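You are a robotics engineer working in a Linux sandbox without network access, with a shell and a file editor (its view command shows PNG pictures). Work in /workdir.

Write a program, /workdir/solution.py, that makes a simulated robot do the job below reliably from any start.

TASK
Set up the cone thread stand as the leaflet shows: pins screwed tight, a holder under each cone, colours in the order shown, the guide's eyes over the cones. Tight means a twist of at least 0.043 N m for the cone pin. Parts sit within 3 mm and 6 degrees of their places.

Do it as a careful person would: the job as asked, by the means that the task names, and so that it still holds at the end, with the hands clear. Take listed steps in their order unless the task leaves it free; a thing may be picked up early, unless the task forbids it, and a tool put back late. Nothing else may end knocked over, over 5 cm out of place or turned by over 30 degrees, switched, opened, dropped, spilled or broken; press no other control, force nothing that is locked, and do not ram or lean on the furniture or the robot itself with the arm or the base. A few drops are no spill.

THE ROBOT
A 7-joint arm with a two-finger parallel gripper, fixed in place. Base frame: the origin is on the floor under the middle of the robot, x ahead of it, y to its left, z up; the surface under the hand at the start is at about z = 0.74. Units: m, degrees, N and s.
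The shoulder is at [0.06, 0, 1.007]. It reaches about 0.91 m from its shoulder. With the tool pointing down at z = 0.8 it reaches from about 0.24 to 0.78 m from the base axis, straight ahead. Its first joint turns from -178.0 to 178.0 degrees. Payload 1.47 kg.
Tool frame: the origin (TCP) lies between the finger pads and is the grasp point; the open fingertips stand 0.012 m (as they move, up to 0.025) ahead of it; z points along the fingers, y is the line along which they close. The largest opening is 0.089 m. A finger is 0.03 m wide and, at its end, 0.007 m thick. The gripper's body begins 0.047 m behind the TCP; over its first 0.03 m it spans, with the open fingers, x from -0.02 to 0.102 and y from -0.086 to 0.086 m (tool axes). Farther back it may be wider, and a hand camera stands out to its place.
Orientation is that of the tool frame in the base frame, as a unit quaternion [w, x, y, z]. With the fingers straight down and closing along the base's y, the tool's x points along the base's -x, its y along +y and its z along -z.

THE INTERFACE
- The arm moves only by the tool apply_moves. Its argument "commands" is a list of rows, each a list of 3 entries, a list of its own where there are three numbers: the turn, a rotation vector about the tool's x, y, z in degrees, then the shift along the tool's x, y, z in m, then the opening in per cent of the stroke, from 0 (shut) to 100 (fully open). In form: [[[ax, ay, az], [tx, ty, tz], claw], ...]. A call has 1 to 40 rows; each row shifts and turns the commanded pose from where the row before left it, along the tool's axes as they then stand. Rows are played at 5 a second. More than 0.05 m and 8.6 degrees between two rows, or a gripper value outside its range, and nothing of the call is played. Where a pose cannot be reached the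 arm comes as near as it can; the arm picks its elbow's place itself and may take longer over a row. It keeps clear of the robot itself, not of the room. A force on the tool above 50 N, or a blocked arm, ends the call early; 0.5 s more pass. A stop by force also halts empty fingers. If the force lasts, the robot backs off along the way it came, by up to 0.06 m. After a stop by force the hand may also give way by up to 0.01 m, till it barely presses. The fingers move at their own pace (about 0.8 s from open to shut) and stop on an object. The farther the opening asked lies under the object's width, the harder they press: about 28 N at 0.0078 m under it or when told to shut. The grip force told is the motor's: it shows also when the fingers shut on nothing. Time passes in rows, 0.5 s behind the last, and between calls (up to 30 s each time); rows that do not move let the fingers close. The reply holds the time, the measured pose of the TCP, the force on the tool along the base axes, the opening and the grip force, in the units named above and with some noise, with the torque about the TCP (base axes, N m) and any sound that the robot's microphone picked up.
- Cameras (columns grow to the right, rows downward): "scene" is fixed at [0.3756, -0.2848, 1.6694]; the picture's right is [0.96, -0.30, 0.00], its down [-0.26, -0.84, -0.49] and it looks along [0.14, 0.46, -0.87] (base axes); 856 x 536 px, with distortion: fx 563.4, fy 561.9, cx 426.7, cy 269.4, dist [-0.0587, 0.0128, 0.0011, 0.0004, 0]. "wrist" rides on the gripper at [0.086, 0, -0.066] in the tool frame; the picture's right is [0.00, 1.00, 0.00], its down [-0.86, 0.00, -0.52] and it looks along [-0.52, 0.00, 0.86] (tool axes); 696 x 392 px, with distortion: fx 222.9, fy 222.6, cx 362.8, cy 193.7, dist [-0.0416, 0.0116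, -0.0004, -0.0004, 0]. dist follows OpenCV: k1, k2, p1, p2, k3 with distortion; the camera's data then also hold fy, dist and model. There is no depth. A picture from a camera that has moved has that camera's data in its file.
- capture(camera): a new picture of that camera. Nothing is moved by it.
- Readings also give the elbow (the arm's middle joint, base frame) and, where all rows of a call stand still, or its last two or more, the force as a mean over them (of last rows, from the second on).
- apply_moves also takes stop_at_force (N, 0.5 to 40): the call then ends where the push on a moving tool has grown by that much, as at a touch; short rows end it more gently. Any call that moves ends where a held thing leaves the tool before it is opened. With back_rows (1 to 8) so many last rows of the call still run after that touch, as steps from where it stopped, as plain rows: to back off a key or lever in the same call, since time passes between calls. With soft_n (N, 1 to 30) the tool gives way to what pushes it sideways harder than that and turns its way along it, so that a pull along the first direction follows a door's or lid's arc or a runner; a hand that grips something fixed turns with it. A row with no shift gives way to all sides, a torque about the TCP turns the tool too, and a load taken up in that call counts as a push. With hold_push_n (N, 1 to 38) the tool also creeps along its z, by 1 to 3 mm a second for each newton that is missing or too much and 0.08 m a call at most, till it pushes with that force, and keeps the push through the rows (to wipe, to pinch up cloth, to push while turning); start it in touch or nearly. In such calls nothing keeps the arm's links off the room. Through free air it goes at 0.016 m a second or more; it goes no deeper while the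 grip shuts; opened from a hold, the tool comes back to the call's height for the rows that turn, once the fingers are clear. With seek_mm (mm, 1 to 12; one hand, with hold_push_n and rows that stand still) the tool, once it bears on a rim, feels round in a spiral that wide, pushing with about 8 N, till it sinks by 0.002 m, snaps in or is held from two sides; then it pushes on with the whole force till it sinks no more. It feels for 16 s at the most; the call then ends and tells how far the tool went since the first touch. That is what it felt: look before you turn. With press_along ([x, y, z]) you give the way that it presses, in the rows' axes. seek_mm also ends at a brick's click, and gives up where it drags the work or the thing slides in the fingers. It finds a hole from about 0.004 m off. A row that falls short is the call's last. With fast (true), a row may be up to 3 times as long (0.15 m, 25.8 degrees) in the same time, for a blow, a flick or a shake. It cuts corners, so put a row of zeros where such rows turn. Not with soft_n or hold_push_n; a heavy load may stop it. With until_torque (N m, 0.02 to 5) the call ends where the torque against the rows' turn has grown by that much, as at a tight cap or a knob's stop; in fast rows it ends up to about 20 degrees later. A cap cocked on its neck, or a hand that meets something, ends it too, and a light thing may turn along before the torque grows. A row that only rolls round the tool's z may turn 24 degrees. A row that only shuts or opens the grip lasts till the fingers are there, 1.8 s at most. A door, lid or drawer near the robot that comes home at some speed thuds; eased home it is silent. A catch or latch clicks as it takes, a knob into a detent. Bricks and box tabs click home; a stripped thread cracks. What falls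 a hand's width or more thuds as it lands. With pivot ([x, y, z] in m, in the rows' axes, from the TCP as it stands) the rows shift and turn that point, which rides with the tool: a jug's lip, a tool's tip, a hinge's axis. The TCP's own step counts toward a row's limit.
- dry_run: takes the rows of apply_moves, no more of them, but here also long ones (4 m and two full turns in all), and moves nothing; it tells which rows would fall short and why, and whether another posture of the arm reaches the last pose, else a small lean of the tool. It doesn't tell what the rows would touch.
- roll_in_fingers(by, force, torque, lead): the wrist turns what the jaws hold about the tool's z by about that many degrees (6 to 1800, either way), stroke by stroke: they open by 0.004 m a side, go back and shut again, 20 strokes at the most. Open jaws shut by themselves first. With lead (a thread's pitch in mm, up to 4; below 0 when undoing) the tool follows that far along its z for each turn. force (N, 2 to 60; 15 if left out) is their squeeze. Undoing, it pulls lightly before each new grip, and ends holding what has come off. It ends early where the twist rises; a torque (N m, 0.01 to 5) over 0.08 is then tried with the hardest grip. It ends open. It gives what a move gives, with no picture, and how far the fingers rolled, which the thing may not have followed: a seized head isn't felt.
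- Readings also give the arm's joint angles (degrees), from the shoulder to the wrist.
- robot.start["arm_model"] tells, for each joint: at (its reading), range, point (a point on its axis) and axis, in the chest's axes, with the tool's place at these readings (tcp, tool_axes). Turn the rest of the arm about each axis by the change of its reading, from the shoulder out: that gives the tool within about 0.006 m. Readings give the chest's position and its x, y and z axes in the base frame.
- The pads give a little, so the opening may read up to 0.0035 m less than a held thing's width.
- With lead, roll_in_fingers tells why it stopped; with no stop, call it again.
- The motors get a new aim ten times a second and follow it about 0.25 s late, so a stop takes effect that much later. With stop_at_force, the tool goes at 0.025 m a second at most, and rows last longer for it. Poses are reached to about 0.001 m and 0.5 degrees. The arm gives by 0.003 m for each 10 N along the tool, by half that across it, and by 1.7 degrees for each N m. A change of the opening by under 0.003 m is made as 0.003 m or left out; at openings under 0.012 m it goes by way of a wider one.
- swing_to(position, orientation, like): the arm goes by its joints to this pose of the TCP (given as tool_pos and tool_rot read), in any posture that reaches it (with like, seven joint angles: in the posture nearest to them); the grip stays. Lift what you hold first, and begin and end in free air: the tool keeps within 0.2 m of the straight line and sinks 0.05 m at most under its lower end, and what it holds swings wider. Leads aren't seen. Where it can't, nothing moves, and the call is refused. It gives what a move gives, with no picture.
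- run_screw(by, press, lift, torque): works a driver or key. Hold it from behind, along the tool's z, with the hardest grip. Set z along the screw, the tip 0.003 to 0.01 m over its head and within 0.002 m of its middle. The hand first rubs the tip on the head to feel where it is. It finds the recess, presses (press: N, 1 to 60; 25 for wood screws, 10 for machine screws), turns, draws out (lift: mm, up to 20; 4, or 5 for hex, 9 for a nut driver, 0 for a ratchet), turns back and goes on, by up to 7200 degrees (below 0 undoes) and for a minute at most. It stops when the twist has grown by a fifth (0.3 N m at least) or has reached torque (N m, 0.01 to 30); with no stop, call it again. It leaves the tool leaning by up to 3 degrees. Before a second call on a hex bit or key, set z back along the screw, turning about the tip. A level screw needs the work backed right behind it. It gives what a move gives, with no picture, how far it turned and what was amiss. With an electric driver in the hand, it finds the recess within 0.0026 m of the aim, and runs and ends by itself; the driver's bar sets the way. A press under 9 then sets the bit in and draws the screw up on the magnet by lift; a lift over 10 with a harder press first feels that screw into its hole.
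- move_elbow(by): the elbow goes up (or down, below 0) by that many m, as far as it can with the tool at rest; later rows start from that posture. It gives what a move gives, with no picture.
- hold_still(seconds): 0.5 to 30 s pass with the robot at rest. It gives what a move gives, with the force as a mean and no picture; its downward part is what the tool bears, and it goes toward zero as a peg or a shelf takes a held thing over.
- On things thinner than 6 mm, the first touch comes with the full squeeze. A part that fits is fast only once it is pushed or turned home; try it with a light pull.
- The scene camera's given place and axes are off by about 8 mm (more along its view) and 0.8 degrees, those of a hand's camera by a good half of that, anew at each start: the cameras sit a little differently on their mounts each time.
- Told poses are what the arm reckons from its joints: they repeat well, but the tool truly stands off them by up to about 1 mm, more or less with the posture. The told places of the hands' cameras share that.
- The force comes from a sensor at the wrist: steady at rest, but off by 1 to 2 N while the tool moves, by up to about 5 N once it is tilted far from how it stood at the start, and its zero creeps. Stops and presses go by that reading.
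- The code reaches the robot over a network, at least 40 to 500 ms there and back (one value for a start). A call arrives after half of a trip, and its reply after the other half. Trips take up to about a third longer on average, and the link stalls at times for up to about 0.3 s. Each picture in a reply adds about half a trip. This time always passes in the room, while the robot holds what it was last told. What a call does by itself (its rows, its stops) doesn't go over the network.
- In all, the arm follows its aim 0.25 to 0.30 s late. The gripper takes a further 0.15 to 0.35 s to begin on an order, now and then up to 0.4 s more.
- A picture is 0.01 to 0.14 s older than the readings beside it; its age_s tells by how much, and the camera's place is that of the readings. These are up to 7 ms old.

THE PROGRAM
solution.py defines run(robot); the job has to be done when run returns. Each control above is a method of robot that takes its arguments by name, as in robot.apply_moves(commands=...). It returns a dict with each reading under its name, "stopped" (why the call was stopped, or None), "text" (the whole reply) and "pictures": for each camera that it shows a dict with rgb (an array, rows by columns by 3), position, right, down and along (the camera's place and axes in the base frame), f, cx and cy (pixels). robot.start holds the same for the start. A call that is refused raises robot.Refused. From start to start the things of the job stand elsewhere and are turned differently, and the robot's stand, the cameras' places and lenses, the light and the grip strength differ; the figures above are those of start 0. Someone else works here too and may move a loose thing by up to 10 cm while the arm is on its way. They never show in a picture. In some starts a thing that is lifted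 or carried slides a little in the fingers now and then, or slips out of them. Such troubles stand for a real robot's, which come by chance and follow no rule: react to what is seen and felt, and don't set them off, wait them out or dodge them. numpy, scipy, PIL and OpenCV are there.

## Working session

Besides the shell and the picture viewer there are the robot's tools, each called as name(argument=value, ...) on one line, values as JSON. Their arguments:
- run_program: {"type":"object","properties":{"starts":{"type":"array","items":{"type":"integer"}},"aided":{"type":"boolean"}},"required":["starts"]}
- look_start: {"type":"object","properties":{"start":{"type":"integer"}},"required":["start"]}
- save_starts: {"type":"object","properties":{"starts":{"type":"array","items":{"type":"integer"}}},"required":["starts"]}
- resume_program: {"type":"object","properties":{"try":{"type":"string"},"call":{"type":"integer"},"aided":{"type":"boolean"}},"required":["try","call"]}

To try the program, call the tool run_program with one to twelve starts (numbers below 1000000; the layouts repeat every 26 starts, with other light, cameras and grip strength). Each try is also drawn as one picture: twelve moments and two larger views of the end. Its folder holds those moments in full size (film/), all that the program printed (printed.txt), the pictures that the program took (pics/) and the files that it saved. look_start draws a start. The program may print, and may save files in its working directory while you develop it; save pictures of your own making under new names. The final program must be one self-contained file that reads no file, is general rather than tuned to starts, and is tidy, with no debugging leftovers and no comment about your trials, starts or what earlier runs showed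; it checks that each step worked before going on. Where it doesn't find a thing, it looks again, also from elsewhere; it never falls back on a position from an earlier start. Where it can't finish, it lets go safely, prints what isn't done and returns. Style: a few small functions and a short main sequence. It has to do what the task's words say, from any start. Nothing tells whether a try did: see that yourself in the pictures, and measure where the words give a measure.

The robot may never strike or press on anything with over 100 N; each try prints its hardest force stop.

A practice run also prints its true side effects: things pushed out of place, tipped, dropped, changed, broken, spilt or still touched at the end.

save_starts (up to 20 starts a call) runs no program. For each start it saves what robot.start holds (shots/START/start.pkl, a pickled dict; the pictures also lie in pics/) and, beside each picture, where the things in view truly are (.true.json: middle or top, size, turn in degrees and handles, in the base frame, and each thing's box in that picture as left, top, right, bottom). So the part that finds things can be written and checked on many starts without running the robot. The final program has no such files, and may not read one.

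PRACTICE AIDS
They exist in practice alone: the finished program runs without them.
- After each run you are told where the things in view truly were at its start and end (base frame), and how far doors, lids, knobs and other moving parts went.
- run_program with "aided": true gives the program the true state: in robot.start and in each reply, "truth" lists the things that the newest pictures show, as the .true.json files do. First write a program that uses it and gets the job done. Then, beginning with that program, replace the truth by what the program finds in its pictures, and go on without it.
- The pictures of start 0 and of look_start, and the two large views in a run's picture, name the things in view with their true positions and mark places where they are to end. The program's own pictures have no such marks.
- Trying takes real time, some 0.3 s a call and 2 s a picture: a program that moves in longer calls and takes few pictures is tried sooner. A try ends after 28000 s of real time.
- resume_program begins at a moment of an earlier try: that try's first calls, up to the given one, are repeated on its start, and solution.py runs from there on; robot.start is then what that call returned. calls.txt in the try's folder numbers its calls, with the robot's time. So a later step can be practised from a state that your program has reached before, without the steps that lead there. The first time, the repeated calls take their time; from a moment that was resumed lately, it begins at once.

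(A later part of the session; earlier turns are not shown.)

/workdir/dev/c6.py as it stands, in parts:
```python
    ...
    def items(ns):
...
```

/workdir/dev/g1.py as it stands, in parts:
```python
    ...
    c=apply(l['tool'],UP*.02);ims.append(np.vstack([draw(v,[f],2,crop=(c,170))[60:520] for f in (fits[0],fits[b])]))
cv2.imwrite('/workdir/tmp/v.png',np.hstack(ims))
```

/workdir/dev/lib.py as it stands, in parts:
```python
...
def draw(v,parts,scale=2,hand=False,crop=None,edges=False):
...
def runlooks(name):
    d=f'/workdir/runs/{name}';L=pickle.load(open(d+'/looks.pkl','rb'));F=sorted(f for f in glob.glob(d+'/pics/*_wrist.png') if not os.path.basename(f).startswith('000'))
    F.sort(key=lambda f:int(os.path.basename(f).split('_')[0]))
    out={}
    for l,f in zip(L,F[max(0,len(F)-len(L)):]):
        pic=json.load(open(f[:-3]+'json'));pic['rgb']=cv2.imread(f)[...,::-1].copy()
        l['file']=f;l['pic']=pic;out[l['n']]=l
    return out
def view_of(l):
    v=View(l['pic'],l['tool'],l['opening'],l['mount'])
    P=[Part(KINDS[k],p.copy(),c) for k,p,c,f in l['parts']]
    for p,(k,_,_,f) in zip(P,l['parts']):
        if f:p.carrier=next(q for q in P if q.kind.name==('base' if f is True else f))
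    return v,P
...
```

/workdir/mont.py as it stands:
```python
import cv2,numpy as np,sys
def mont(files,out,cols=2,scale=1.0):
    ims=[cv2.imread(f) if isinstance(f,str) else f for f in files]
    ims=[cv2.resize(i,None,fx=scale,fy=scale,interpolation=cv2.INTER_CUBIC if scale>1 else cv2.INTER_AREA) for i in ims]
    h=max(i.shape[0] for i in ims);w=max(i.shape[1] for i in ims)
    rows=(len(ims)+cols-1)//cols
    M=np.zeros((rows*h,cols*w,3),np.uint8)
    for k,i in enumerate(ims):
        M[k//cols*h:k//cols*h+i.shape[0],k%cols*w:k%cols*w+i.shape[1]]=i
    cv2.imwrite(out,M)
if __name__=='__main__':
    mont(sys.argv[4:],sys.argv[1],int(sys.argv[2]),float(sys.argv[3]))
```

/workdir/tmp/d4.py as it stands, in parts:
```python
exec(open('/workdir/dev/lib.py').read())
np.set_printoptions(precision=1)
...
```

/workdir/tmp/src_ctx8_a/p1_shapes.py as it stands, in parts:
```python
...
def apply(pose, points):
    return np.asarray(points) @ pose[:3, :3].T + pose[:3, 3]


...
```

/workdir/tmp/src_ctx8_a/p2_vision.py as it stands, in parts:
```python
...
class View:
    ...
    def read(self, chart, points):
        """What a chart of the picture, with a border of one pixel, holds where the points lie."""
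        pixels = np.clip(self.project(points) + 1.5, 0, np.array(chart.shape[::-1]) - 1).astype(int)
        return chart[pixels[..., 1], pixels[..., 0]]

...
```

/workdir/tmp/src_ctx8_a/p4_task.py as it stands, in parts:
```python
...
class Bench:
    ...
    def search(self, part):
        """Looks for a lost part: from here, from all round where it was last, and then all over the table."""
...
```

```bash
cd /workdir; awk -F'#' '{split($2,a," "); if (a[1]>=100 && a[1]<=192) print}' runs/037_start2023/log.txt | grep -v "review\|-> \[\]" | cut -c1-215
```

```text
 216.7 #100      . apply 1  [550.7 284.4 826.1] h120.4 t-0.3 F [-0.1  0.1 -0.1] M0.000 w23.6 g0 J14,29,18,103,-12,50,-82 e36  
 218.0 #101      . apply 5  [550.8 284.2 826.2] h170.4 t0.1 F [-0.2 -0.2  0.1] M0.000 w23.6 g0 J8,31,26,103,-17,51,-129 e52  
 219.7 #101    -> [-0. -1. -1.  2.  3.]
 219.7 #101   stroke pin[550.4 283.7 755. ] y35.2 up0 50 0 5
 219.7 #102      . apply 1  [550.8 284.3 826.2] h170.4 t0.1 F [-0.1  0.2 -0.1] M0.010 w10.1 g28 J8,31,26,103,-17,50,-129 e52  
 221.0 #103      . apply 3  [550.8 284.1 826.2] h160.5 t0.1 F [-0.4 -0.4  0.1] M0.000 w10.1 g28 J9,30,24,103,-16,50,-120 e48  
 222.3 #104      . apply 3  [550.7 283.9 826.1] h150.6 t-0.1 F [-0.6 -0.4  0.3] M0.060 w9.5 g28 J11,30,22,103,-14,50,-111 e44  
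 223.6 #105      . apply 3  [550.8 283.4 826.2] h140.5 t-0.0 F [ 0.1 -0.6  0.4] M0.040 w10.1 g28 J12,29,20,103,-13,50,-102 e40  
 224.9 #106      . apply 3  [551.  283.  826.2] h130.6 t-0.1 F [-1.5 -3.1  1.1] M0.090 w10.1 g28 J14,29,19,103,-12,50,-93 e37  
 226.2 #107      . apply 3  [550.6 282.9 826.2] h120.7 t-0.4 F [-1.1 -2.5  1.2] M0.090 w10.1 g28 J15,29,17,104,-11,49,-83 e33  
 227.5 #108      . apply 1  [550.7 283.8 826.1] h120.5 t-0.1 F [-0.3  0.   0.1] M-0.010 w23.6 g0 J15,29,17,104,-11,49,-83 e33  
 228.8 #109      . apply 5  [550.2 284.  826.7] h170.5 t-0.0 F [-0.2  0.1  0.2] M0.000 w23.6 g0 J7,30,26,103,-17,50,-129 e54  
 230.5 #109    -> [0. 7. 4. 9. 9.]
 230.5 #109   stroke pin[550.4 283.7 755. ] y35.2 up0 50 0 5
 230.5 #110      . apply 1  [551.6 284.2 826.8] h170.4 t-0.1 F [0.3 0.4 0. ] M-0.050 w10.1 g28 J7,31,26,103,-17,50,-129 e53  
 232.0 #111      . apply 3  [551.1 283.8 826.7] h160.4 t-0.1 F [0.1 0.  0.2] M0.060 w10.1 g28 J8,30,25,103,-16,50,-120 e50  
 233.2 #112      . apply 3  [551.1 283.6 826.7] h150.6 t-0.1 F [-0.2 -0.7  0.1] M0.060 w9.5 g28 J10,30,23,103,-15,50,-111 e46  
 234.6 #113      . apply 3  [551.1 283.3 826.6] h140.5 t-0.1 F [-1.  -2.7  0.7] M0.090 w10.1 g28 J11,30,21,103,-14,50,-102 e42  
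 235.9 #114      . apply 3  [551.1 282.8 826.6] h130.5 t-0.2 F [ 0.1 -3.   0.5] M0.080 w10.1 g28 J13,29,20,103,-13,50,-92 e38  
 237.2 #115      . apply 3  [550.6 283.  826.6] h120.3 t-0.2 F [-0.9 -3.   1.2] M0.110 w10.1 g28 J14,29,18,103,-12,50,-83 e35  
 238.5 #116      . apply 1  [551.  283.8 826.8] h120.3 t-0.2 F [-0.4 -0.2  0.2] M0.000 w23.6 g0 J14,29,18,103,-12,50,-83 e35  
 239.8 #117      . apply 5  [551.1 284.3 826.9] h170.5 t0.1 F [-0.2 -0.2  0.2] M0.000 w23.6 g0 J8,30,25,103,-16,51,-130 e51  
 241.5 #117    -> [ 6.  6.  9.  8. 11.]
 241.5 #117   let_go
 241.5 #118      . apply 1  [551.1 284.3 826.9] h170.5 t0.1 F [-0.2 -0.3  0.3] M-0.010 w37.6 g0 J8,30,25,103,-16,51,-130 e51  
 242.8 #119      . apply 4  [551.  284.4 881.4] h170.5 t0.1 F [ 0.  -0.3  0.2] M-0.010 w37.6 g0 J7,26,27,100,-14,58,-131 e46  
 244.2 #119 fit pin (0, -19)
 244.2 #119  next_leg pin[554.5 473.7 744. ] y-0.0 up0 place[630.1 290.8 755. ]
 244.2 #119   -> ['grip(turn30 t0 L46 o38 s0 c2.1)', 'place[630.1 290.8 755. ]'] cpu0.8
 244.2 #119  take pin[554.5 473.7 744. ] y-0.0 up0 grip(turn30 t0 L46 o38 s0 c2.1)
 244.2 #119   reach_round pin[554.5 473.7 744. ] y-0.0 up0 grip(turn30 t0 L46 o38 s0 c2.1)
 244.2 #121      . apply 23  [554.7 472.9 870.7] h29.9 t0.1 F [-0.1 -0.1  0.4] M0.000 w37.6 g0 J42,50,4,58,-4,71,15 e7  
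 251.7 #122    confirm rack[579.5 473.7 740. ] y-0.0 up0
 251.7 #122     recognise rack[579.5 473.7 740. ] y-0.0 up0 5
 251.7 #122      -> rack[579.2 473.5 740. ] y-0.0 up0 cpu0.1
 251.7 #122     -> rack[579.2 473.5 740. ] y-0.0 up0 0.98
 251.7 #123      . apply 3  [554.3 473.8 865.7] h29.9 t-0.0 F [0.  0.  0.2] M-0.010 w37.6 g0 J42,51,4,59,-4,71,15 e7  
 254.2 #124      . apply 4 {'stop_at_force': 8} [554.3 473.7 815.1] h29.9 t-0.0 F [-0.2 -0.1  0. ] M-0.010 w37.6 g0 J41,53,4,62,-4,64,16 e7  
 257.3 #125     . apply 1  [554.2 473.8 815.2] h29.9 t0.0 F [-0.4  0.   0.2] M0.000 w10.1 g28 J41,53,4,62,-4,64,16 e7  
 258.9 #126     . apply 5  [553.9 473.4 845.1] h29.9 t-0.0 F [ 0.2 -0.1 -0.3] M-0.010 w10.1 g28 J41,52,4,61,-4,68,16 e7  
 260.6 #126  set_down place[630.1 290.8 755. ]
 260.6 #126   aim place[630.1 290.8 755. ]
 260.6 #128      . apply 15  [630.9 290.4 846.2] h20.4 t-0.1 F [ 0.  -0.2 -0.3] M0.000 w10.1 g28 J26,40,1,80,-0,60,7 e2  
 265.2 #129    check_load
 265.2 #129     -> load moved [-1.6 -1.2  0. ] lean 0.3 y0.6 [0.56, 0.38, 0.33, 0.57, 0.36, 0.38, 0.56, 0.39, 0.3, 0.44] [] est mid [629.1 289.3 815.8]
 265.2 #129    confirm base[628.4 309.8 740. ] y5.2 up0
 265.2 #129     recognise base[628.4 309.8 740. ] y5.2 up0 5
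 265.2 #129      -> base[626.5 309.1 740. ] y5.0 up0 cpu0.1
 265.2 #129     -> base[626.5 309.1 740. ] y5.0 up0 0.81
 265.2 #129    -> [628.1 290.1 755. ] h-160.0 t180.0 cpu1.1
 265.2 #129   seat [629.8 291.4 826.2] h20.0 t-0.0 place[628.1 290.1 755. ]
 265.2 #129    lower [624.5 288.6 826.2] h20.0 t-0.0 0.029
 265.2 #130       . apply 4  [624.5 289.  855.4] h19.9 t-0.1 F [-0.2 -0.1 -0.4] M0.000 w10.1 g28 J26,38,1,82,-0,60,7 e1  
 267.4 #131       . apply 3 {'stop_at_force': 4} [624.5 289.1 852.1] h19.9 t0.2 F [-0.2 -0.3 -0.3] M0.000 w10.1 g28 J27,38,1,82,-0,59,8 e1  
 268.7 #132       . apply 14 {'stop_at_force': 4} [624.7 289.2 829.1] h19.9 t0.1 F [-0.5 -0.4  0.6] M0.000 w10.1 g28 J27,40,0,83,-1,57,8 e1 stopped in row 11: the force on the tool changed by as much as was asked; t
 271.6 #132     -> 2.9
 271.6 #132    lower [629.8 291.4 826.1] h20.0 t-0.0 0.010
 271.6 #133       . apply 4  [629.8 290.7 836.4] h19.9 t-0.2 F [-0.2 -0.1 -0.2] M0.000 w10.1 g28 J26,41,1,80,-0,59,7 e2  
 273.1 #134       . apply 3 {'stop_at_force': 4} [629.8 291.7 833.5] h20.4 t0.2 F [-0.2 -0.2 -0.4] M-0.010 w10.1 g28 J26,41,1,81,-1,58,7 e2  
 274.4 #135       . apply 8 {'stop_at_force': 4} [629.2 291.6 826.3] h19.9 t-0.0 F [-1.5 -1.5 -2.8] M-0.010 w10.1 g28 J27,41,1,81,-1,57,8 e2 stopped in row 4: the force on the tool changed by as much as was asked; t
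 276.0 #135     -> 0.2
 276.0 #135   let_go
 276.0 #136      . apply 1  [629.1 291.6 828.6] h19.9 t-0.0 F [-0.1 -0.3  0.1] M0.010 w37.6 g0 J27,41,1,81,-1,58,8 e2  
 277.3 #137      . apply 4  [629.5 291.6 883.3] h19.9 t0.1 F [-0.1 -0.1  0. ] M0.000 w37.6 g0 J26,38,1,78,-1,65,8 e2  
 278.8 #137  screw pin[628.1 290.1 755. ] y20.0 up0
 278.8 #137   best_stroke pin[628.1 290.1 755. ] y20.0 up0
 278.8 #137    -> ['grip(turn147 t0 L46 o38 s0.0 cinf)', '280.000'] cpu0.2
 278.8 #137   reach_round pin[628.1 290.1 755. ] y20.0 up0 grip(turn147 t0 L46 o38 s0.0 cinf)
 278.8 #139      . apply 24  [628.6 289.2 881.2] h167.1 t0.1 F [-0.2 -0.4  0. ] M-0.010 w37.6 g0 J8,40,27,78,-19,66,-130 e51  
 284.8 #140      . move_ 0 {'by': 0.1} [627.9 289.6 880.8] h167.1 t0.1 F [-0.2 -0.1 -0.2] M-0.010 w37.6 g0 J18,38,13,78,-9,65,-135 e24  {'out of reach, approached as far as the arm can': 'row 1'}
 286.0 #141     -> ['creamcone[684.7  43.4 740. ] y0.0 up0 by 10'] cpu1.4
 286.0 #141    confirm base[626.5 309.1 740. ] y5.0 up0
 286.0 #141     recognise base[626.5 309.1 740. ] y5.0 up0 5
 286.0 #141      -> base[628.3 309.4 740. ] y5.1 up0 cpu0.1
 286.0 #141     -> base[628.3 309.4 740. ] y5.1 up0 0.78
 286.0 #142      . apply 3  [629.9 291.1 877.1] h167.1 t0.1 F [-0.2 -0.2  0.2] M0.000 w37.6 g0 J18,39,13,78,-9,64,-135 e24  
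 289.1 #143      . apply 4 {'stop_at_force': 8} [630.2 289.9 826.7] h167.1 t0.1 F [-0.2 -0.1  0. ] M0.000 w37.6 g0 J18,42,13,81,-10,58,-135 e27  
 292.2 #143   stroke pin[630.  290.5 755. ] y20.1 up0 280.000 0 1
 292.2 #144      . apply 1  [630.2 290.  826.8] h167.1 t0.1 F [-0.2 -0.2  0. ] M0.000 w0.0 g22 J18,42,13,81,-10,58,-135 e27  
 293.7 #144    let_go
 293.7 #145       . apply 1  [630.2 290.  826.8] h167.1 t0.1 F [-0.3 -0.2 -0.1] M0.000 w38.0 g0 J18,42,13,81,-10,58,-135 e27  
 295.2 #146       . apply 4  [629.8 289.9 881.5] h167.1 t-0.1 F [-0.1 -0.1 -0.1] M0.000 w38.0 g0 J17,38,14,78,-9,64,-135 e25  
 296.7 #146    !! TROUBLE the fingers missed the pin 0.78
 296.7 #146  search pin[630.  290.5 755. ] y20.1 up0 LOST
 296.7 #146   scan pin[630.  290.5 755. ] y20.1 up0 LOST [630.  290.5 795.8]
 296.7 #148      . apply 7  [630.7 291.2 984.7] h162.3 t0.1 F [-0.2 -0.2 -0.1] M0.000 w88.7 g0 J18,36,14,64,-8,81,-131 e20  
 299.0 #151      . apply 16  [629.4 290.1 985.2] h72.0 t0.1 F [ 0.1 -0.3 -0.2] M0.000 w88.7 g0 J28,35,-2,65,2,80,-46 e3  
 303.4 #154      . apply 16  [630.4 290.3 984.4] h-18.3 t0.1 F [-0.2 -0.2  0. ] M0.000 w88.7 g0 J37,36,-16,64,9,80,41 e23  
 307.9 #157      . apply 16  [630.6 290.1 986.7] h-107.8 t-0.2 F [-0.3 -0.2 -0.1] M0.000 w88.7 g0 J46,39,-32,64,20,82,125 e46  
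 312.3 #158      . move_ 0 {'by': 0.1} [630.6 290.4 986.8] h-107.8 t-0.1 F [-0.3 -0.2 -0.1] M0.000 w88.7 g0 J38,37,-19,64,11,81,129 e26  {'out of reach, approached as far as the arm can': 'row 1'}
 313.5 #159    -> pin[627.5 283.  763. ] y170.8 up90 LOST score 0.66 mid [587.6 291.2 763. ] [] cpu8.2
 313.5 #159   -> pin[627.5 283.  763. ] y170.8 up90 None
 313.5 #159  next_leg pin[627.5 283.  763. ] y170.8 up90 place[630.  290.5 755. ]
 313.5 #159   -> ['grip(turn0 t-15 L10 o38 s0 c14.0)', 'place[630.  290.5 755. ]'] cpu1.7
 313.5 #159  take pin[627.5 283.  763. ] y170.8 up90 grip(turn0 t-15 L10 o38 s0 c14.0)
 313.5 #159   reach_round pin[627.5 283.  763. ] y170.8 up90 grip(turn0 t-15 L10 o38 s0 c14.0)
 313.5 #161      . apply 40  [596.5 289.2 841.2] h168.4 t-15.1 F [-0.2 -0.2 -0.3] M0.010 w38.0 g0 J10,30,23,103,-33,42,-115 e46  
 333.3 #162      . apply 1  [596.6 289.7 841.8] h168.4 t-15.0 F [-0.4 -0.3 -0.3] M0.020 w38.0 g0 J10,30,23,103,-33,42,-115 e46  
 334.2 #163      . move_ 0 {'by': 0.1} [596.6 289.5 841.9] h168.4 t-15.0 F [-0.3 -0.1 -0.1] M0.000 w38.0 g0 J22,28,10,104,-24,39,-121 e19  {'out of reach, approached as far as the arm can': 'row 1'}
 335.4 #164     -> ['creamcone[686.3  40.5 740. ] y0.0 up0 by 5'] cpu1.1
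 335.4 #165      . apply 3  [597.1 288.7 837.4] h168.3 t-14.9 F [-0.5 -0.3 -0.1] M0.020 w38.0 g0 J22,29,10,104,-24,39,-121 e21  
 338.1 #166      . apply 4 {'stop_at_force': 8} [596.6 289.5 787.9] h168.3 t-14.9 F [-0.3 -0.1 -0.3] M0.000 w38.0 g0 J25,34,6,105,-25,32,-119 e15  
 341.1 #167     . apply 1  [596.6 289.4 787.9] h168.3 t-14.9 F [-0.4 -0.2 -0.2] M0.010 w10.1 g28 J25,34,6,105,-25,32,-119 e15  
 342.7 #168     . apply 5  [596.7 289.8 817.3] h168.3 t-14.9 F [-0.2 -0.2 -0.5] M0.010 w10.1 g28 J24,31,8,105,-24,36,-120 e16  
 344.4 #168  set_down place[630.  290.5 755. ]
 344.4 #168   aim place[630.  290.5 755. ]
 344.4 #170      . apply 26  [625.9 265.5 808.7] h79.9 t74.8 F [-0.1  0.  -0.1] M-0.010 w10.1 g28 J-26,53,40,104,74,45,-144 e113  
 351.2 #171      . move_ 0 {'by': 0.1} [626.1 265.6 808. ] h79.9 t74.8 F [-0.3 -0.2 -0.4] M-0.040 w10.1 g28 J-5,45,14,104,89,61,-147 e35  {'out of reach, approached as far as the arm can': 'row 1'}
 352.6 #172    check_load
 352.6 #172     -> load moved [0. 0. 0.] lean 0.3 y0.0 [0.52, 0.3, 0.38, 0.25, 0.26, 0.24, 0.23, 0.19, 0.22, 0.2] [] est mid [630.5 290.2 817.1]
 352.6 #172    confirm base[628.3 309.4 740. ] y5.1 up0
 352.6 #172     recognise base[628.3 309.4 740. ] y5.1 up0 5
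 352.6 #172      -> base[627.3 305.4 740. ] y5.3 up0 cpu0.1
 352.6 #172     -> base[627.3 305.4 740. ] y5.3 up0 0.4
 352.6 #172    -> [629.  286.5 755. ] h-99.7 t180.0 cpu1.3
 352.6 #172   seat [624.8 261.9 786.5] h80.3 t75.1 place[629.  286.5 755. ]
 352.6 #172    lower [619.4 259.4 786.5] h80.3 t75.1 0.029
 352.6 #173       . apply 4  [618.9 259.6 815.8] h80.3 t75.3 F [ 0.  -0.1 -0.2] M-0.010 w10.1 g28 J-6,43,14,106,89,62,-147 e35  
 354.9 #174       . apply 3 {'stop_at_force': 4} [619.9 259.3 812.6] h80.3 t74.8 F [ 0.1  0.  -0.3] M0.010 w10.1 g28 J-6,43,14,106,89,62,-147 e34  
 356.1 #175       . apply 14 {'stop_at_force': 4} [620.2 258.9 789.7] h80.4 t75.4 F [ 0.2 -0.3  0.8] M0.040 w10.1 g28 J-6,47,14,104,89,62,-149 e36 stopped in row 11: the force on the tool changed by as much as was a
 359.0 #175     -> 3.2
 359.0 #175    lower [624.8 261.9 786.7] h80.3 t75.1 0.010
 359.0 #176       . apply 4  [624.1 262.1 796.2] h80.0 t75.2 F [ 0.2  0.1 -0.2] M0.020 w10.1 g28 J-6,46,14,104,89,62,-148 e36  
 360.5 #177       . apply 3 {'stop_at_force': 4} [625.4 261.7 794.1] h80.4 t74.7 F [ 0.2  0.  -0.4] M0.020 w10.1 g28 J-5,47,14,103,88,61,-148 e36  
 361.8 #178       . apply 8 {'stop_at_force': 4} [625.2 261.9 789.7] h80.6 t75.2 F [0.2 0.  0.3] M0.000 w10.1 g28 J-5,48,14,102,89,62,-148 e36 stopped in row 4: the force on the tool changed by as much as was asked;
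 363.3 #178     -> 3.0
 363.3 #179      . apply 5 {'seek_mm': 2} [625.4 262.9 786.7] h82.6 t75.7 F [-2.7 -0.7  8.5] M0.070 w9.5 g28 J-6,50,14,100,86,63,-148 e39  {'the tool went since the first touch': [-0.0001, 0.0003, -0.0029]}
 380.6 #179   let_go
 380.6 #180      . apply 1  [625.5 262.7 786.6] h82.7 t75.8 F [0.2 0.  0.3] M0.030 w38.0 g0 J-6,50,14,100,86,63,-148 e39  
 382.5 #181      . apply 4  [625.2 263.2 836.4] h81.9 t75.2 F [ 0.2 -0.1  0.1] M0.020 w38.0 g0 J-7,42,15,104,86,62,-143 e37  
 384.0 #181  screw pin[629.  286.5 755. ] y80.3 up0
 384.0 #181   best_stroke pin[629.  286.5 755. ] y80.3 up0
 384.0 #181    -> ['grip(turn86 t0 L46 o38 s0.0 cinf)', '280.000'] cpu0.2
 384.0 #181   reach_round pin[629.  286.5 755. ] y80.3 up0 grip(turn86 t0 L46 o38 s0.0 cinf)
 384.0 #183      . apply 23  [629.3 286.  881.5] h166.6 t-0.0 F [-0.4 -0.5 -0.3] M0.000 w38.0 g0 J23,38,5,78,-4,64,-138 e10  
 389.8 #184     -> ['creamcone[683.7  45.  740. ] y0.0 up0 by 5'] cpu1.2
 389.8 #184    confirm base[627.3 305.4 740. ] y5.3 up0
 389.8 #184     recognise base[627.3 305.4 740. ] y5.3 up0 5
 389.8 #184      -> base[628.2 309.4 740. ] y5.1 up0 cpu0.1
 389.8 #184     -> base[628.2 309.4 740. ] y5.1 up0 0.73
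 389.8 #185      . apply 3  [630.1 290.2 876.3] h166.6 t0.0 F [-0.4 -0.2  0.1] M0.000 w38.0 g0 J23,38,6,78,-4,64,-138 e10  
 392.7 #186      . apply 4 {'stop_at_force': 8} [629.9 291.  826.5] h166.6 t0.0 F [-0.7 -0.2  0. ] M0.010 w38.0 g0 J23,42,6,81,-4,57,-137 e12  
 395.8 #186   stroke pin[629.9 290.5 755. ] y80.1 up0 280.000 0 1
 395.8 #187      . apply 1  [629.9 291.  826.6] h166.6 t0.0 F [-0.5 -0.2 -0.1] M0.010 w0.0 g23 J23,42,6,81,-4,57,-137 e12  
 397.3 #187    let_go
 397.3 #188       . apply 1  [629.9 291.  826.6] h166.6 t0.0 F [-0.6 -0.3  0. ] M0.010 w38.0 g0 J23,42,6,81,-4,57,-137 e12  
 399.0 #189       . apply 4  [629.5 291.4 882.1] h166.6 t0.0 F [-0.4 -0.1 -0.1] M0.000 w38.0 g0 J22,38,7,78,-4,64,-137 e12  
 400.5 #189    !! TROUBLE the fingers missed the pin 0.73
 400.5 #189  search pin[629.9 290.5 755. ] y80.1 up0 LOST
 400.5 #189   scan pin[629.9 290.5 755. ] y80.1 up0 LOST [629.9 290.5 795.8]
 400.5 #191      . apply 7  [630.1 290.4 984.3] h162.4 t-0.1 F [-0.6 -0.3 -0.1] M0.000 w88.4 g0 J23,36,7,64,-4,80,-133 e10  
```

```bash
cd /workdir && cat > tmp/d5.py <<'E'
exec(open('/workdir/dev/lib.py').read())
L=runlooks('037_start2023');ims=[]
for n in (129,141,172,184,192,195):
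    if n not in L:print('no',n);continue
    v,P=view_of(L[n]);im=draw(v,[],4,crop=([.63,.295,.78],60));cv2.putText(im,str(n),(5,25),0,.8,(0,255,255),2);ims.append(im)
cv2.imwrite('tmp/v.png',np.vstack([np.hstack(ims[:3]),np.hstack((ims[3:]+ims)[:3])]))
E
OMP_NUM_THREADS=1 python3 tmp/d5.py; awk -F'#' '{split($2,a," "); if (a[1]>=189 && a[1]<=280) print}' runs/037_start2023/log.txt | grep -- "-> pin\|scan" | cut -c1-150; grep -n "sound\|thud" runs/037_start2023/log.txt | head -5 | cut -c1-250
```

```text
 400.5 #189   scan pin[629.9 290.5 755. ] y80.1 up0 LOST [629.9 290.5 795.8]
 417.5 #202    -> pin[626.7 288.4 771.6] y80.4 up0 LOST score 0.12 mid [626.7 288.4 812.3] [] cpu8.0
 417.5 #202   scan pin[629.9 290.5 755. ] y80.1 up0 LOST [596.9 310.  740. ]
 443.2 #216    -> pin[626.7 288.5 768.7] y124.6 up5 LOST score 0.10 mid [624.6 291.6 809.3] [] cpu7.8
 443.2 #216   scan pin[629.9 290.5 755. ] y80.1 up0 LOST [406.4 200.  740. ]
 470.7 #231    -> pin[629.8 292.7 757.1] y80.1 up0 LOST score 0.01 mid [629.8 292.7 797.9] [] cpu7.1
 470.7 #231   scan pin[629.9 290.5 755. ] y80.1 up0 LOST [680.   0. 740.]
 497.7 #245    -> pin[625.7 293.1 759.2] y80.3 up0 LOST score 0.41 mid [625.7 293.1 800. ] [] cpu6.1
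 497.7 #245   scan pin[629.9 290.5 755. ] y80.1 up0 LOST [625.7 293.1 800. ]
 522.9 #259    -> pin[628.  288.  767.1] y5.0 up0 LOST score 0.11 mid [628.  288.  807.8] [] cpu7.9
 522.9 #259   scan pin[629.9 290.5 755. ] y80.1 up0 LOST [460.   0. 740.]
 549.4 #272    -> pin[628.4 296.1 763.1] y-115.9 up10 LOST score 0.12 mid [625.4 289.9 803.2] [] cpu6.7
 549.4 #272   scan pin[629.9 290.5 755. ] y80.1 up0 LOST [629.9 290.5 795.8]
```

View /workdir/tmp/v.png

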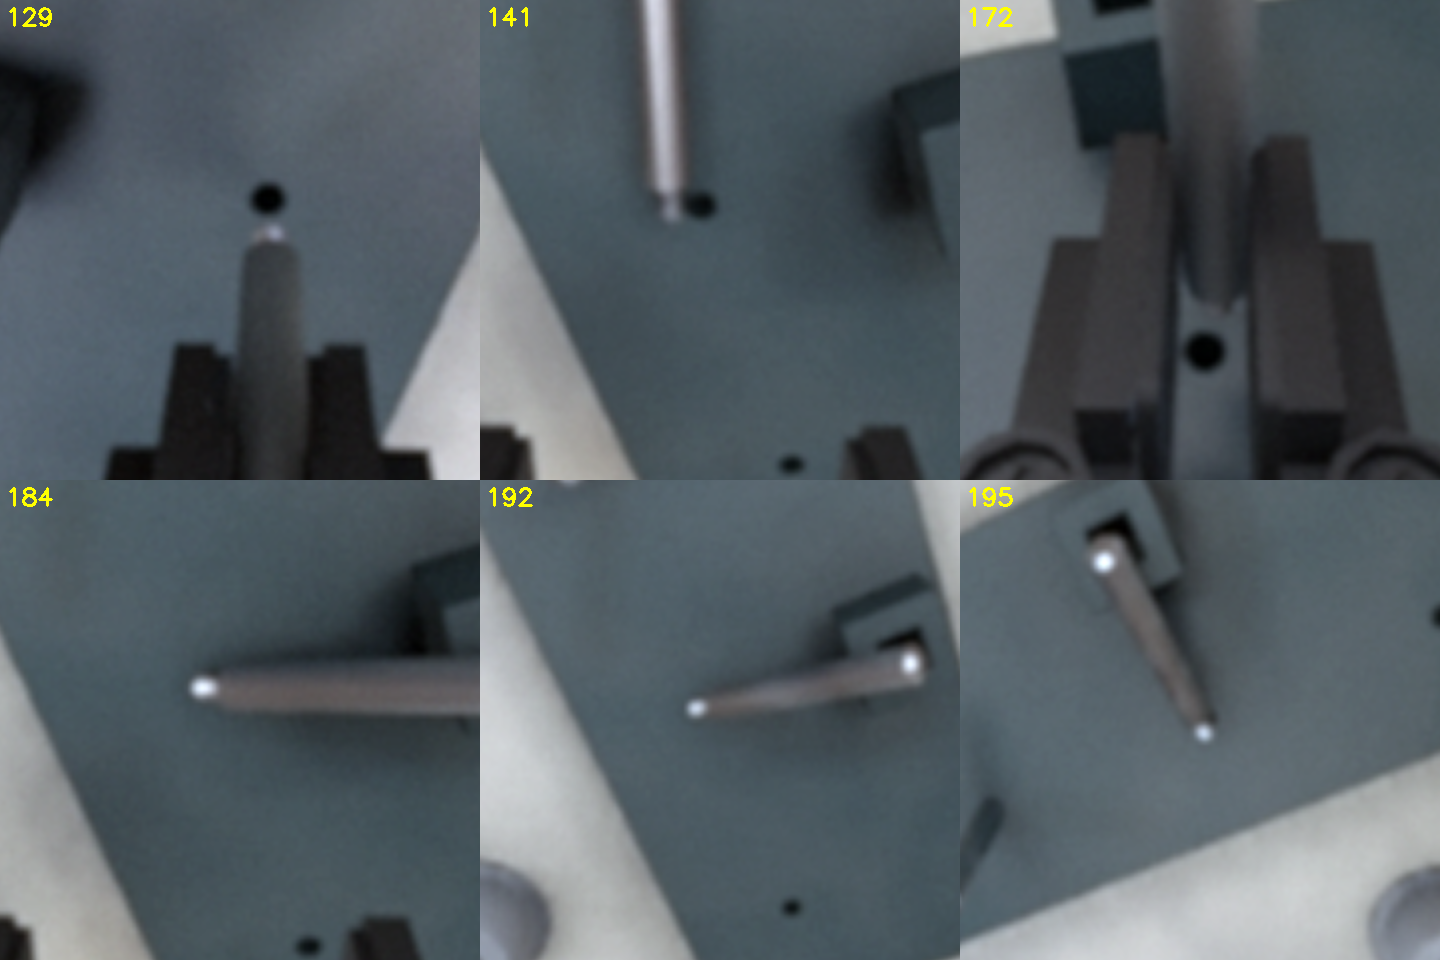

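```bash
cd /workdir && cat > tmp/d6.py <<'E'
import glob,re,numpy as np
from collections import defaultdict
R=defaultdict(list)
for f in sorted(glob.glob('/workdir/runs/03[0-9]_start*/log.txt')+glob.glob('/workdir/runs/029_start*/log.txt')):
    Ls=open(f).read().split('\n');kind=None;last=None;seat=False
    for i,l in enumerate(Ls):
        m=re.search(r' fit (\w+)',l)
        if m:kind=m[1]
        if re.search(r'#\d+ +seat ',l):seat=True
        if 'TROUBLE' in l:seat=False
        m=re.search(r'\. apply.*?\[ *([-\d.]+) +([-\d.]+) +([-\d.]+) *\] h.*?F \[ *([-\d.]+) +([-\d.]+) +([-\d.]+) *\]',l)
        if m:
            cur=np.array(m.groups(),float)
            if seat and 'let_go' in Ls[i-1]:
                R[kind].append((cur[2]-last[0][2],last[0][5],np.hypot(*last[0][3:5]),'stop' in last[1],f[14:27],l.split()[1]));seat=False
            last=(cur,l)
for k,v in R.items():
    d=np.array([x[0] for x in v]);print(k,len(v),'rise pct',np.percentile(d,[0,5,50,90,97,100]).round(1))
    for x in sorted(v,reverse=True)[:7]:print('   ',round(x[0],1),'Fz',x[1],'Fxy',round(x[2],1),x[3:])
E
python3 tmp/d6.py; grep -m1 -n "" /dev/null; grep -h -m1 "stopped in row" runs/037_start2023/log.txt | cut -c150-600
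```

```text
pin 182 rise pct [-0.4 -0.2  0.   0.1  0.2  2.3]
    2.3 Fz -2.8 Fxy 2.1 (True, '037_start2023', '#136')
    2.2 Fz -2.9 Fxy 1.8 (True, '035_start2010', '#136')
    0.4 Fz 0.3 Fxy 0.4 (True, '037_start2025', '#225')
    0.3 Fz 0.2 Fxy 0.6 (True, '037_start2010', '#144')
    0.3 Fz -0.3 Fxy 1.4 (True, '035_start2006', '#224')
    0.2 Fz 3.1 Fxy 2.5 (True, '034_start1029', '#174')
    0.2 Fz -0.1 Fxy 2.4 (True, '035_start2018', '#135')
holder 174 rise pct [-0.3 -0.1  0.   0.   0.1  0.2]
    0.2 Fz -0.6 Fxy 0.7 (False, '030_start24/l', '#312')
    0.2 Fz -1.5 Fxy 0.6 (True, '029_start13/l', '#334')
    0.1 Fz 7.9 Fxy 1.8 (False, '037_start2009', '#344')
    0.1 Fz 7.7 Fxy 2.0 (False, '034_start1053', '#339')
    0.1 Fz 7.4 Fxy 1.4 (False, '030_start14/l', '#357')
    0.1 Fz 7.4 Fxy 1.0 (False, '030_start19/l', '#337')
    0.1 Fz 7.2 Fxy 2.1 (False, '035_start2009', '#364')
cone 174 rise pct [-0.4 -0.1  0.   0.1  0.1  0.2]
    0.2 Fz 0.3 Fxy 0.3 (True, '034_start1053', '#375')
    0.2 Fz 1.3 Fxy 1.5 (True, '029_start12/l', '#373')
    0.2 Fz 0.5 Fxy 0.7 (True, '030_start23/l', '#417')
    0.2 Fz 0.1 Fxy 0.5 (True, '029_start15/l', '#400')
    0.1 Fz 7.2 Fxy 2.1 (False, '030_start20/l', '#415')
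    0.1 Fz 1.3 Fxy 1.4 (True, '029_start7/lo', '#444')
    0.1 Fz 1.3 Fxy 0.1 (True, '035_start2018', '#397')
mast 58 rise pct [-0.2 -0.1  0.   0.1  0.1  0.2]
    0.2 Fz 0.8 Fxy 0.3 (True, '030_start20/l', '#466')
    0.1 Fz 0.8 Fxy 1.1 (True, '035_start2016', '#424')
    0.1 Fz 0.8 Fxy 0.4 (True, '034_start1043', '#438')
    0.1 Fz 0.2 Fxy 0.3 (True, '034_start1006', '#436')
    0.1 Fz -0.2 Fxy 0.7 (True, '029_start11/l', '#428')
    0.1 Fz 8.2 Fxy 1.0 (False, '030_start14/l', '#476')
    0.1 Fz -0.2 Fxy 1.8 (True, '029_start16/l', '#430')
guide 54 rise pct [-0.2 -0.1  0.   0.1  0.2  0.3]
    0.3 Fz 1.2 Fxy 2.1 (True, '035_start2016', '#441')
    0.2 Fz 0.9 Fxy 1.5 (True, '037_start2016', '#494')
    0.2 Fz 0.9 Fxy 1.0 (True, '030_start14/l', '#502')
    0.2 Fz 0.3 Fxy 1.1 (True, '029_start13/l', '#457')
    0.2 Fz -1.1 Fxy 0.5 (True, '029_start15/l', '#641')
    0.1 Fz 8.6 Fxy 1.0 (False, '034_start1039', '#445')
    0.1 Fz 0.6 Fxy 0.7 (True, '029_start10/l', '#448')
 row 10: the force on the tool changed by as much as was asked; the commanded pose now lies on the row's line, as far along as the tool got {'stopped in row 10': "the force on the tool changed by as much as was asked; the commanded pose now lies on the row's line, as far along as the tool got"}
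```

```bash
cd /workdir && cat > tmp/d7.py <<'E'
import glob,re,numpy as np
for f in sorted(glob.glob('/workdir/runs/03[0-9]_start*/log.txt')+glob.glob('/workdir/runs/02[5-9]_start*/log.txt')):
    Ls=open(f).read().split('\n');kind=None
    for i,l in enumerate(Ls):
        m=re.search(r' fit (\w+)',l)
        if m:kind=m[1]
        m=re.search(r'#\d+ +lower \[ *([-\d.]+) +([-\d.]+) +([-\d.]+)',l)
        if m:z0=float(m[3])
        if 'seek_mm' in l and kind=='pin':
            m=re.search(r'\[ *([-\d.]+) +([-\d.]+) +([-\d.]+) *\] h.*? t([-\d.]+).*?F (\[.*?\])',l)
            print(f[14:27],l.split()[1],'before',Ls[i-1].split()[-1],'after %.1f'%(float(m[3])-z0),'t',m[4],m[5],'dt %.0f'%(float(Ls[i+1].split()[0])-float(l.split()[0])),l[l.rfind('{'):][:120],Ls[i+1].split()[2])
E
python3 tmp/d7.py
```

```text
027_start3/lo #143 before 5.6 after 3.1 t -0.1 [-0.4 -1.2  7.9] dt 17 {'the tool went since the first touch': [-0.0016, -0.0008, -0.0028]} lower
027_start3/lo #147 before 2.8 after 0.7 t 0.3 [-0.5  1.5  6.3] dt 17 {'the tool went since the first touch': [0.0002, -0.0015, -0.0022]} let_go
029_start11/l #228 before 2.8 after -0.6 t 18.3 [1.4 0.2 6.3] dt 18 {'the tool went since the first touch': [0.0017, -0.0011, -0.0033]} let_go
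029_start16/l #46 before 1.6 after 1.4 t 0.4 [-0.3  0.7  4.5] dt 17 {'the tool went since the first touch': [-0.0001, -0.0001, -0.0003]} let_go
030_start14/l #135 before 2.0 after -61.4 t -0.2 [-0.5 -4.6  8.6] dt 23 {'the tool went since the first touch': [-0.001, 0.0008, -0.0001]} let_go
034_start1029 #264 before 2.3 after -1.0 t 15.0 [-0.7 -1.7  1.2] dt 6 {'the tool went since the first touch': [0.0003, -0.0005, -0.0034], 'stopped in row 5': 'it sank and bears again, or is  let_go
037_start2010 #233 before 1.7 after -0.1 t 16.2 [ 0.4 -0.8 -0.5] dt 15 {'the tool went since the first touch': [-0.0004, -0.0001, -0.0001], 'stopped in row 5': 'it sank and bears again, or is let_go
037_start2023 #179 before 3.0 after 0.0 t 75.7 [-2.7 -0.7  8.5] dt 17 {'the tool went since the first touch': [-0.0001, 0.0003, -0.0029]} let_go
```

```bash
cd /workdir && awk -F'#' '{split($2,a," "); if (a[1]>=126 && a[1]<=146) print}' runs/030_start14/log.txt | grep -v "review\|-> \[\]" | cut -c1-260 | head -42; cat runs/030_start14/printed.txt | cut -c1-200
```

```text
 262.8 #127      . apply 14  [588.  322.6 853.1] h11.9 t0.6 F [2.2 0.  6.5] M0.030 w9.9 g28 J32,35,-0,88,0,57,20 e1  
 267.0 #128    check_load
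 267.0 #128     -> load moved [0. 0. 0.] lean 0.8 y0.0 [0.14, 0.21, 0.27, 0.25, 0.22, 0.3, 0.18, 0.13, 0.16, 0.17] [] est mid [587.8 322.6 822.6]
 267.0 #128    confirm base[578.7 303.8 740. ] y162.1 up0
 267.0 #128     -> base[577.9 303.1 740. ] y162.0 up0 0.94
 267.0 #128    -> [583.8 321.2 755. ] h-168.0 t180.0 cpu1.1
 267.0 #128   seat [584.4 321.3 826.2] h12.0 t-0.2 place[583.8 321.2 755. ]
 267.0 #128    lower [579.2 318.2 826.2] h12.0 t-0.2 0.029
 267.0 #129       . apply 4  [578.2 318.1 852.5] h12.1 t-0.5 F [1.4 0.4 3.7] M0.010 w9.9 g28 J32,33,0,90,0,57,19 e0  
 269.1 #130       . apply 3 {'stop_at_force': 4} [579.3 318.  852.3] h12.1 t-0.6 F [ 1.1 -0.1  3.9] M0.010 w9.9 g28 J32,34,-0,89,0,58,19 e1  
 270.3 #131       . apply 14 {'stop_at_force': 4} [581.3 318.7 850.7] h12.1 t-0.2 F [0.3 0.  0.1] M0.000 w9.9 g28 J32,34,-0,89,0,57,19 e0 stopped in row 4: the force on the tool changed by as much as was asked; the commanded pose now lies on the row's line, as
 271.6 #131     -> 24.5
 271.6 #131    lower [584.4 321.3 847.7] h12.0 t-0.2 0.010
 271.6 #132       . apply 4  [583.3 321.5 857.8] h12.1 t-0.2 F [ 0.2 -0.2  0.2] M0.000 w9.9 g28 J32,34,0,88,0,58,19 e1  
 273.1 #133       . apply 3 {'stop_at_force': 4} [585.4 321.  855.2] h12.1 t-0.2 F [-0.1 -0.1  0.1] M0.000 w9.9 g28 J31,34,0,88,0,58,19 e1  
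 274.6 #134       . apply 8 {'stop_at_force': 4} [585.  320.9 849.7] h12.1 t-0.2 F [0.  0.  0.4] M0.010 w9.9 g28 J31,35,0,88,0,57,19 e1 stopped in row 5: the force on the tool changed by as much as was asked; the commanded pose now lies on the row's line, as f
 276.2 #134     -> 2.0
 276.2 #135      . apply 5 {'seek_mm': 2} [583.8 321.4 786.3] h10.6 t-0.2 F [-0.5 -4.6  8.6] M0.020 w9.9 g27 J32,40,0,90,-0,50,21 e0  {'the tool went since the first touch': [-0.001, 0.0008, -0.0001]}
 299.5 #135   let_go
 299.5 #136      . apply 1  [583.5 322.3 786.4] h10.4 t-0.2 F [0.1 0.  1. ] M0.000 w37.7 g0 J32,40,0,90,-0,50,21 e0  
 301.9 #137      . apply 4  [582.3 323.5 837. ] h11.9 t-0.1 F [ 0.1 -0.2  0.8] M0.000 w37.7 g0 J31,36,1,89,-0,56,20 e2  
 303.4 #137  screw pin[583.8 321.2 755. ] y12.0 up0
 303.4 #137   best_stroke pin[583.8 321.2 755. ] y12.0 up0
 303.4 #137    -> ['grip(turn160 t0 L46 o38 s0.0 cinf)', '280.000'] cpu0.3
 303.4 #137   reach_round pin[583.8 321.2 755. ] y12.0 up0 grip(turn160 t0 L46 o38 s0.0 cinf)
 303.4 #139      . apply 27  [583.6 321.6 881.7] h171.3 t0.2 F [-0.1  0.   1. ] M0.000 w37.7 g0 J10,36,29,86,-18,63,-129 e53  
 309.9 #140      . move_ 0 {'by': 0.1} [583.7 321.5 881.8] h171.3 t0.2 F [0.5 0.2 1.1] M0.000 w37.7 g0 J20,33,14,86,-9,62,-135 e26  {'out of reach, approached as far as the arm can': 'row 1'}
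 311.1 #141    confirm base[577.9 303.1 740. ] y162.0 up0
 311.1 #141     -> base[578.3 303.6 740. ] y162.1 up0 0.92
 311.1 #142      . apply 3  [583.6 321.5 876.4] h171.9 t-0.2 F [-0.2  0.1  0.8] M0.010 w37.7 g0 J20,33,15,87,-9,60,-135 e27  
 314.0 #143      . apply 4 {'stop_at_force': 8} [584.3 321.9 826.2] h171.3 t0.3 F [0.3 0.5 0.8] M0.010 w37.7 g0 J20,38,14,89,-10,55,-134 e30  
 317.1 #143   stroke pin[584.1 321.7 755. ] y12.1 up0 280.000 0 1
 317.1 #144      . apply 1  [584.3 321.9 826.2] h171.3 t0.3 F [0.2 0.2 0.9] M0.010 w0.0 g22 J20,38,14,89,-10,55,-134 e30  
 318.6 #144    let_go
 318.6 #145       . apply 1  [584.3 322.  826.2] h171.3 t0.3 F [0.1 0.3 0.9] M0.010 w38.1 g0 J20,38,14,89,-10,55,-134 e30  
 320.1 #146       . apply 4  [584.  321.7 881.1] h171.3 t0.3 F [-0.2  0.1  0.7] M0.010 w38.1 g0 J20,34,15,86,-9,62,-134 e28  
 321.5 #146    !! TROUBLE the fingers missed the pin 0.92
 321.5 #146  search pin[584.1 321.7 755. ] y12.1 up0 LOST
 321.5 #146   scan pin[584.1 321.7 755. ] y12.1 up0 LOST [584.1 321.7 795.8]
Trying again, as the fingers missed the pin.
cpu 115 troubles [(146, 'the fingers missed the pin'), (146, 'search pin')]
```

```bash
cd /workdir && for s in 2003 2007 2009 2010 2012 2014 2016 2018 2021 2025 1043; do echo == $s; sed -n '/DROP/,$p' runs/037_start$s/log.txt | grep "DROP\|   -> guide.*score\|-> \['grip\|TROUBLE" | uniq -f2 | cut -c1-150 | head -22; done
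```

```text
== 2003
 974.0 #457    DROP at 9 of 16 height 135
 981.8 #463    !! TROUBLE the guide slipped out 0.61
 997.9 #475    -> guide[634.8 382.6 740.3] y-175.7 up0 score 0.68 mid [634.8 382.6 753.3] [] cpu17.0
 997.9 #475   !! TROUBLE there is no way to take the guide 0.39
 997.9 #475  !! TROUBLE the guide couldn't be fitted 0.39
== 2007
 896.0 #431    DROP at 9 of 25 height 60
 904.6 #437    !! TROUBLE the guide slipped out 0.6
 922.5 #449    -> guide[662.8 363.1 746. ] y-176.1 up28 LOST score 0.72 mid [663.2 357.1 757.6] [] cpu15.8
 922.5 #449   -> ['grip(turn270 t0 L14 o54 s0 c7.9)', 'place[586.1 -19.1 740. ] table up0 y90'] cpu2.9
 995.9 #476    -> guide[587.  -18.6 740.3] y90.0 up0 score 0.71 mid [587.  -18.6 753.3] [] cpu15.3
 995.9 #476   -> ['grip(turn270 t0 L7 o54 s0 c1.7)', 'place[569.2 223.1 918. ]'] cpu0.4
== 2009
 972.8 #447    DROP at 6 of 18 height 135
 981.2 #453    !! TROUBLE the guide slipped out 0.68
 999.9 #465    -> guide[411.1 385.7 766.6] y-89.8 up178 score 0.72 mid [411.5 385.3 753.6] [] cpu17.0
 999.9 #465   !! TROUBLE there is no way to take the guide 0.33
 999.9 #465  !! TROUBLE the guide couldn't be fitted 0.33
== 2010
1040.4 #463    DROP at 13 of 25 height 59
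1049.4 #469    !! TROUBLE the guide slipped out 0.47
1070.1 #482    -> guide[531.9 392.9 753.1] y-168.7 up90 LOST score 0.70 mid [534.4 380.1 753.1] [] cpu14.6
1070.1 #482   -> ['grip(turn270 t0 L14 o54 s0 c3.4)', 'place[662.6 106.2 753. ] table up90 y-152'] cpu22.1
1113.3 #489    !! TROUBLE the fingers didn't get round the guide 0.08
1132.4 #502    -> guide[532.2 392.7 753.1] y-168.6 up90 LOST score 0.71 mid [534.7 380.  753.1] [] cpu14.7
1132.4 #502   -> ['grip(turn270 t0 L14 o54 s0 c6.5)', 'place[662.6 106.2 753. ] table up90 y-152'] cpu21.7
1179.2 #509    !! TROUBLE the fingers didn't get round the guide 0.07
1198.6 #522    -> guide[532.1 392.8 753.1] y-168.5 up90 LOST score 0.72 mid [534.6 380.  753.1] [] cpu14.6
1198.6 #522   -> ['grip(turn270 t0 L14 o54 s10 c6.6)', 'place[662.6 106.2 753. ] table up90 y-152'] cpu22.3
1245.3 #529    !! TROUBLE the fingers didn't get round the guide 0.04
1263.3 #541    -> guide[532.3 392.9 753.1] y-168.5 up90 LOST score 0.72 mid [534.9 380.1 753.1] [] cpu14.5
1263.3 #541   -> ['grip(turn270 t0 L14 o54 s10 c9.5)', 'place[662.6 106.2 753. ] table up90 y-152'] cpu22.7
1310.1 #548    !! TROUBLE the fingers didn't get round the guide 0.1
1328.4 #560    -> guide[532.4 392.4 753.1] y-168.4 up90 LOST score 0.73 mid [535.  379.7 753. ] [] cpu15.4
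1328.4 #560   -> ['grip(turn90 t45 L7 o54 s0 c8.5)', 'place[593.8  62.6 753. ] table up90 y-74'] cpu19.7
1414.6 #588    -> guide[593.6  63.6 753. ] y-120.3 up90 LOST score 0.71 mid [604.8  57.  753. ] [] cpu15.5
1414.6 #588   -> ['grip(turn90 t-30 L7 o54 s0 c7.8)', 'place[667.7 111.6 740. ] table up0 y-30'] cpu2.5
1490.9 #618    -> guide[668.7 114.  739.7] y-29.6 up0 score 0.65 mid [668.7 114.  752.7] [] cpu15.1
1490.9 #618   -> ['grip(turn90 t0 L7 o54 s0 c2.1)', 'place[583.5 219.5 918. ]'] cpu0.5
== 2012
 949.9 #452    DROP at 13 of 19 height 224
 957.9 #458    !! TROUBLE the guide slipped out 0.7
 975.6 #470    -> guide[683.7 373.4 766.2] y-43.6 up179 score 0.70 mid [683.8 373.5 753.2] [] cpu17.4
 975.6 #470   !! TROUBLE there is no way to take the guide 0.38
 975.6 #470  !! TROUBLE the guide couldn't be fitted 0.38
== 2014
1046.4 #453    DROP at 4 of 26 height 60
1055.8 #459    !! TROUBLE the guide slipped out 0.81
1077.5 #472    -> guide[529.8 604.  739.2] y98.4 up0 score 0.65 mid [529.8 604.  752.2] [] cpu14.9
1077.5 #472   -> ['grip(turn270 t30 L7 o54 s0 c3.9)', 'place[476.1 194.6 918. ]'] cpu0.3
== 2016
 886.4 #434    DROP at 4 of 17 height 59
 894.0 #440    !! TROUBLE the guide slipped out 0.69
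 910.1 #452    -> guide[488.1  70.2 745.7] y-127.5 up23 LOST score 0.75 mid [491.3  66.3 757.7] [] cpu16.8
 910.1 #452   -> ['grip(turn90 t-15 L7 o54 s0 c2.7)', 'place[ 506.2 -152.5  740. ] table up0 y-150'] cpu12.9
 983.0 #479    -> guide[ 508.3 -153.3  740.1] y-149.9 up0 score 0.71 mid [ 508.3 -153.3  753.1] [] cpu15.0
 983.0 #479   -> ['grip(turn180 t0 L7 o54 s0 c1.8)', 'place[566.6 266.3 918. ]'] cpu0.4
== 2018
 941.5 #452    DROP at 17 of 22 height 148
 949.8 #458    !! TROUBLE the guide slipped out 0.64
 969.8 #471    -> guide[677.  291.9 741.3] y95.4 up0 score 0.64 mid [677.  291.9 754.3] [] cpu16.3
 969.8 #471   -> ['grip(turn270 t0 L7 o54 s0 c2.2)', 'place[529.4 212.2 918. ]'] cpu0.3
== 2021
 877.4 #444    DROP at 12 of 19 height 150
 885.5 #450    !! TROUBLE the guide slipped out 0.57
 903.5 #462    -> guide[578.6 232.3 756.7] y-117.2 up10 LOST score 0.67 mid [576.4 232.9 769.5] [] cpu17.5
 903.5 #462   -> ['grip(turn90 t15 L14 o54 s0 c8.6)', 'place[460.9 233.9 740. ] table up0 y0'] cpu5.9
 974.1 #489    -> guide[460.3 234.6 741.2] y0.5 up0 score 0.68 mid [460.3 234.6 754.2] [] cpu17.5
 974.1 #489   -> ['grip(turn90 t0 L7 o54 s0 c2.0)', 'place[674.2 167.  918. ]'] cpu0.7
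== 2025
 864.6 #430    DROP at 3 of 19 height 59
 873.1 #436    !! TROUBLE the guide slipped out 0.66
 890.9 #449    -> guide[403.7 470.5 740.1] y-102.0 up0 score 0.65 mid [403.7 470.5 753.1] [] cpu17.4
 890.9 #449   -> ['grip(turn90 t15 L7 o54 s0 c3.0)', 'place[589.2 228.9 918. ]'] cpu0.4
== 1043
1030.9 #439    DROP at 10 of 27 height 29
1041.0 #445    !! TROUBLE the guide slipped out 0.6
1064.1 #457    -> guide[678.4 550.1 740. ] y-168.2 up0 score 0.64 mid [678.4 550.1 753. ] [] cpu15.7
1064.1 #457   -> ['grip(turn180 t45 L7 o54 s0 c9.5)', 'place[611.8 302.3 918. ]'] cpu0.2
```

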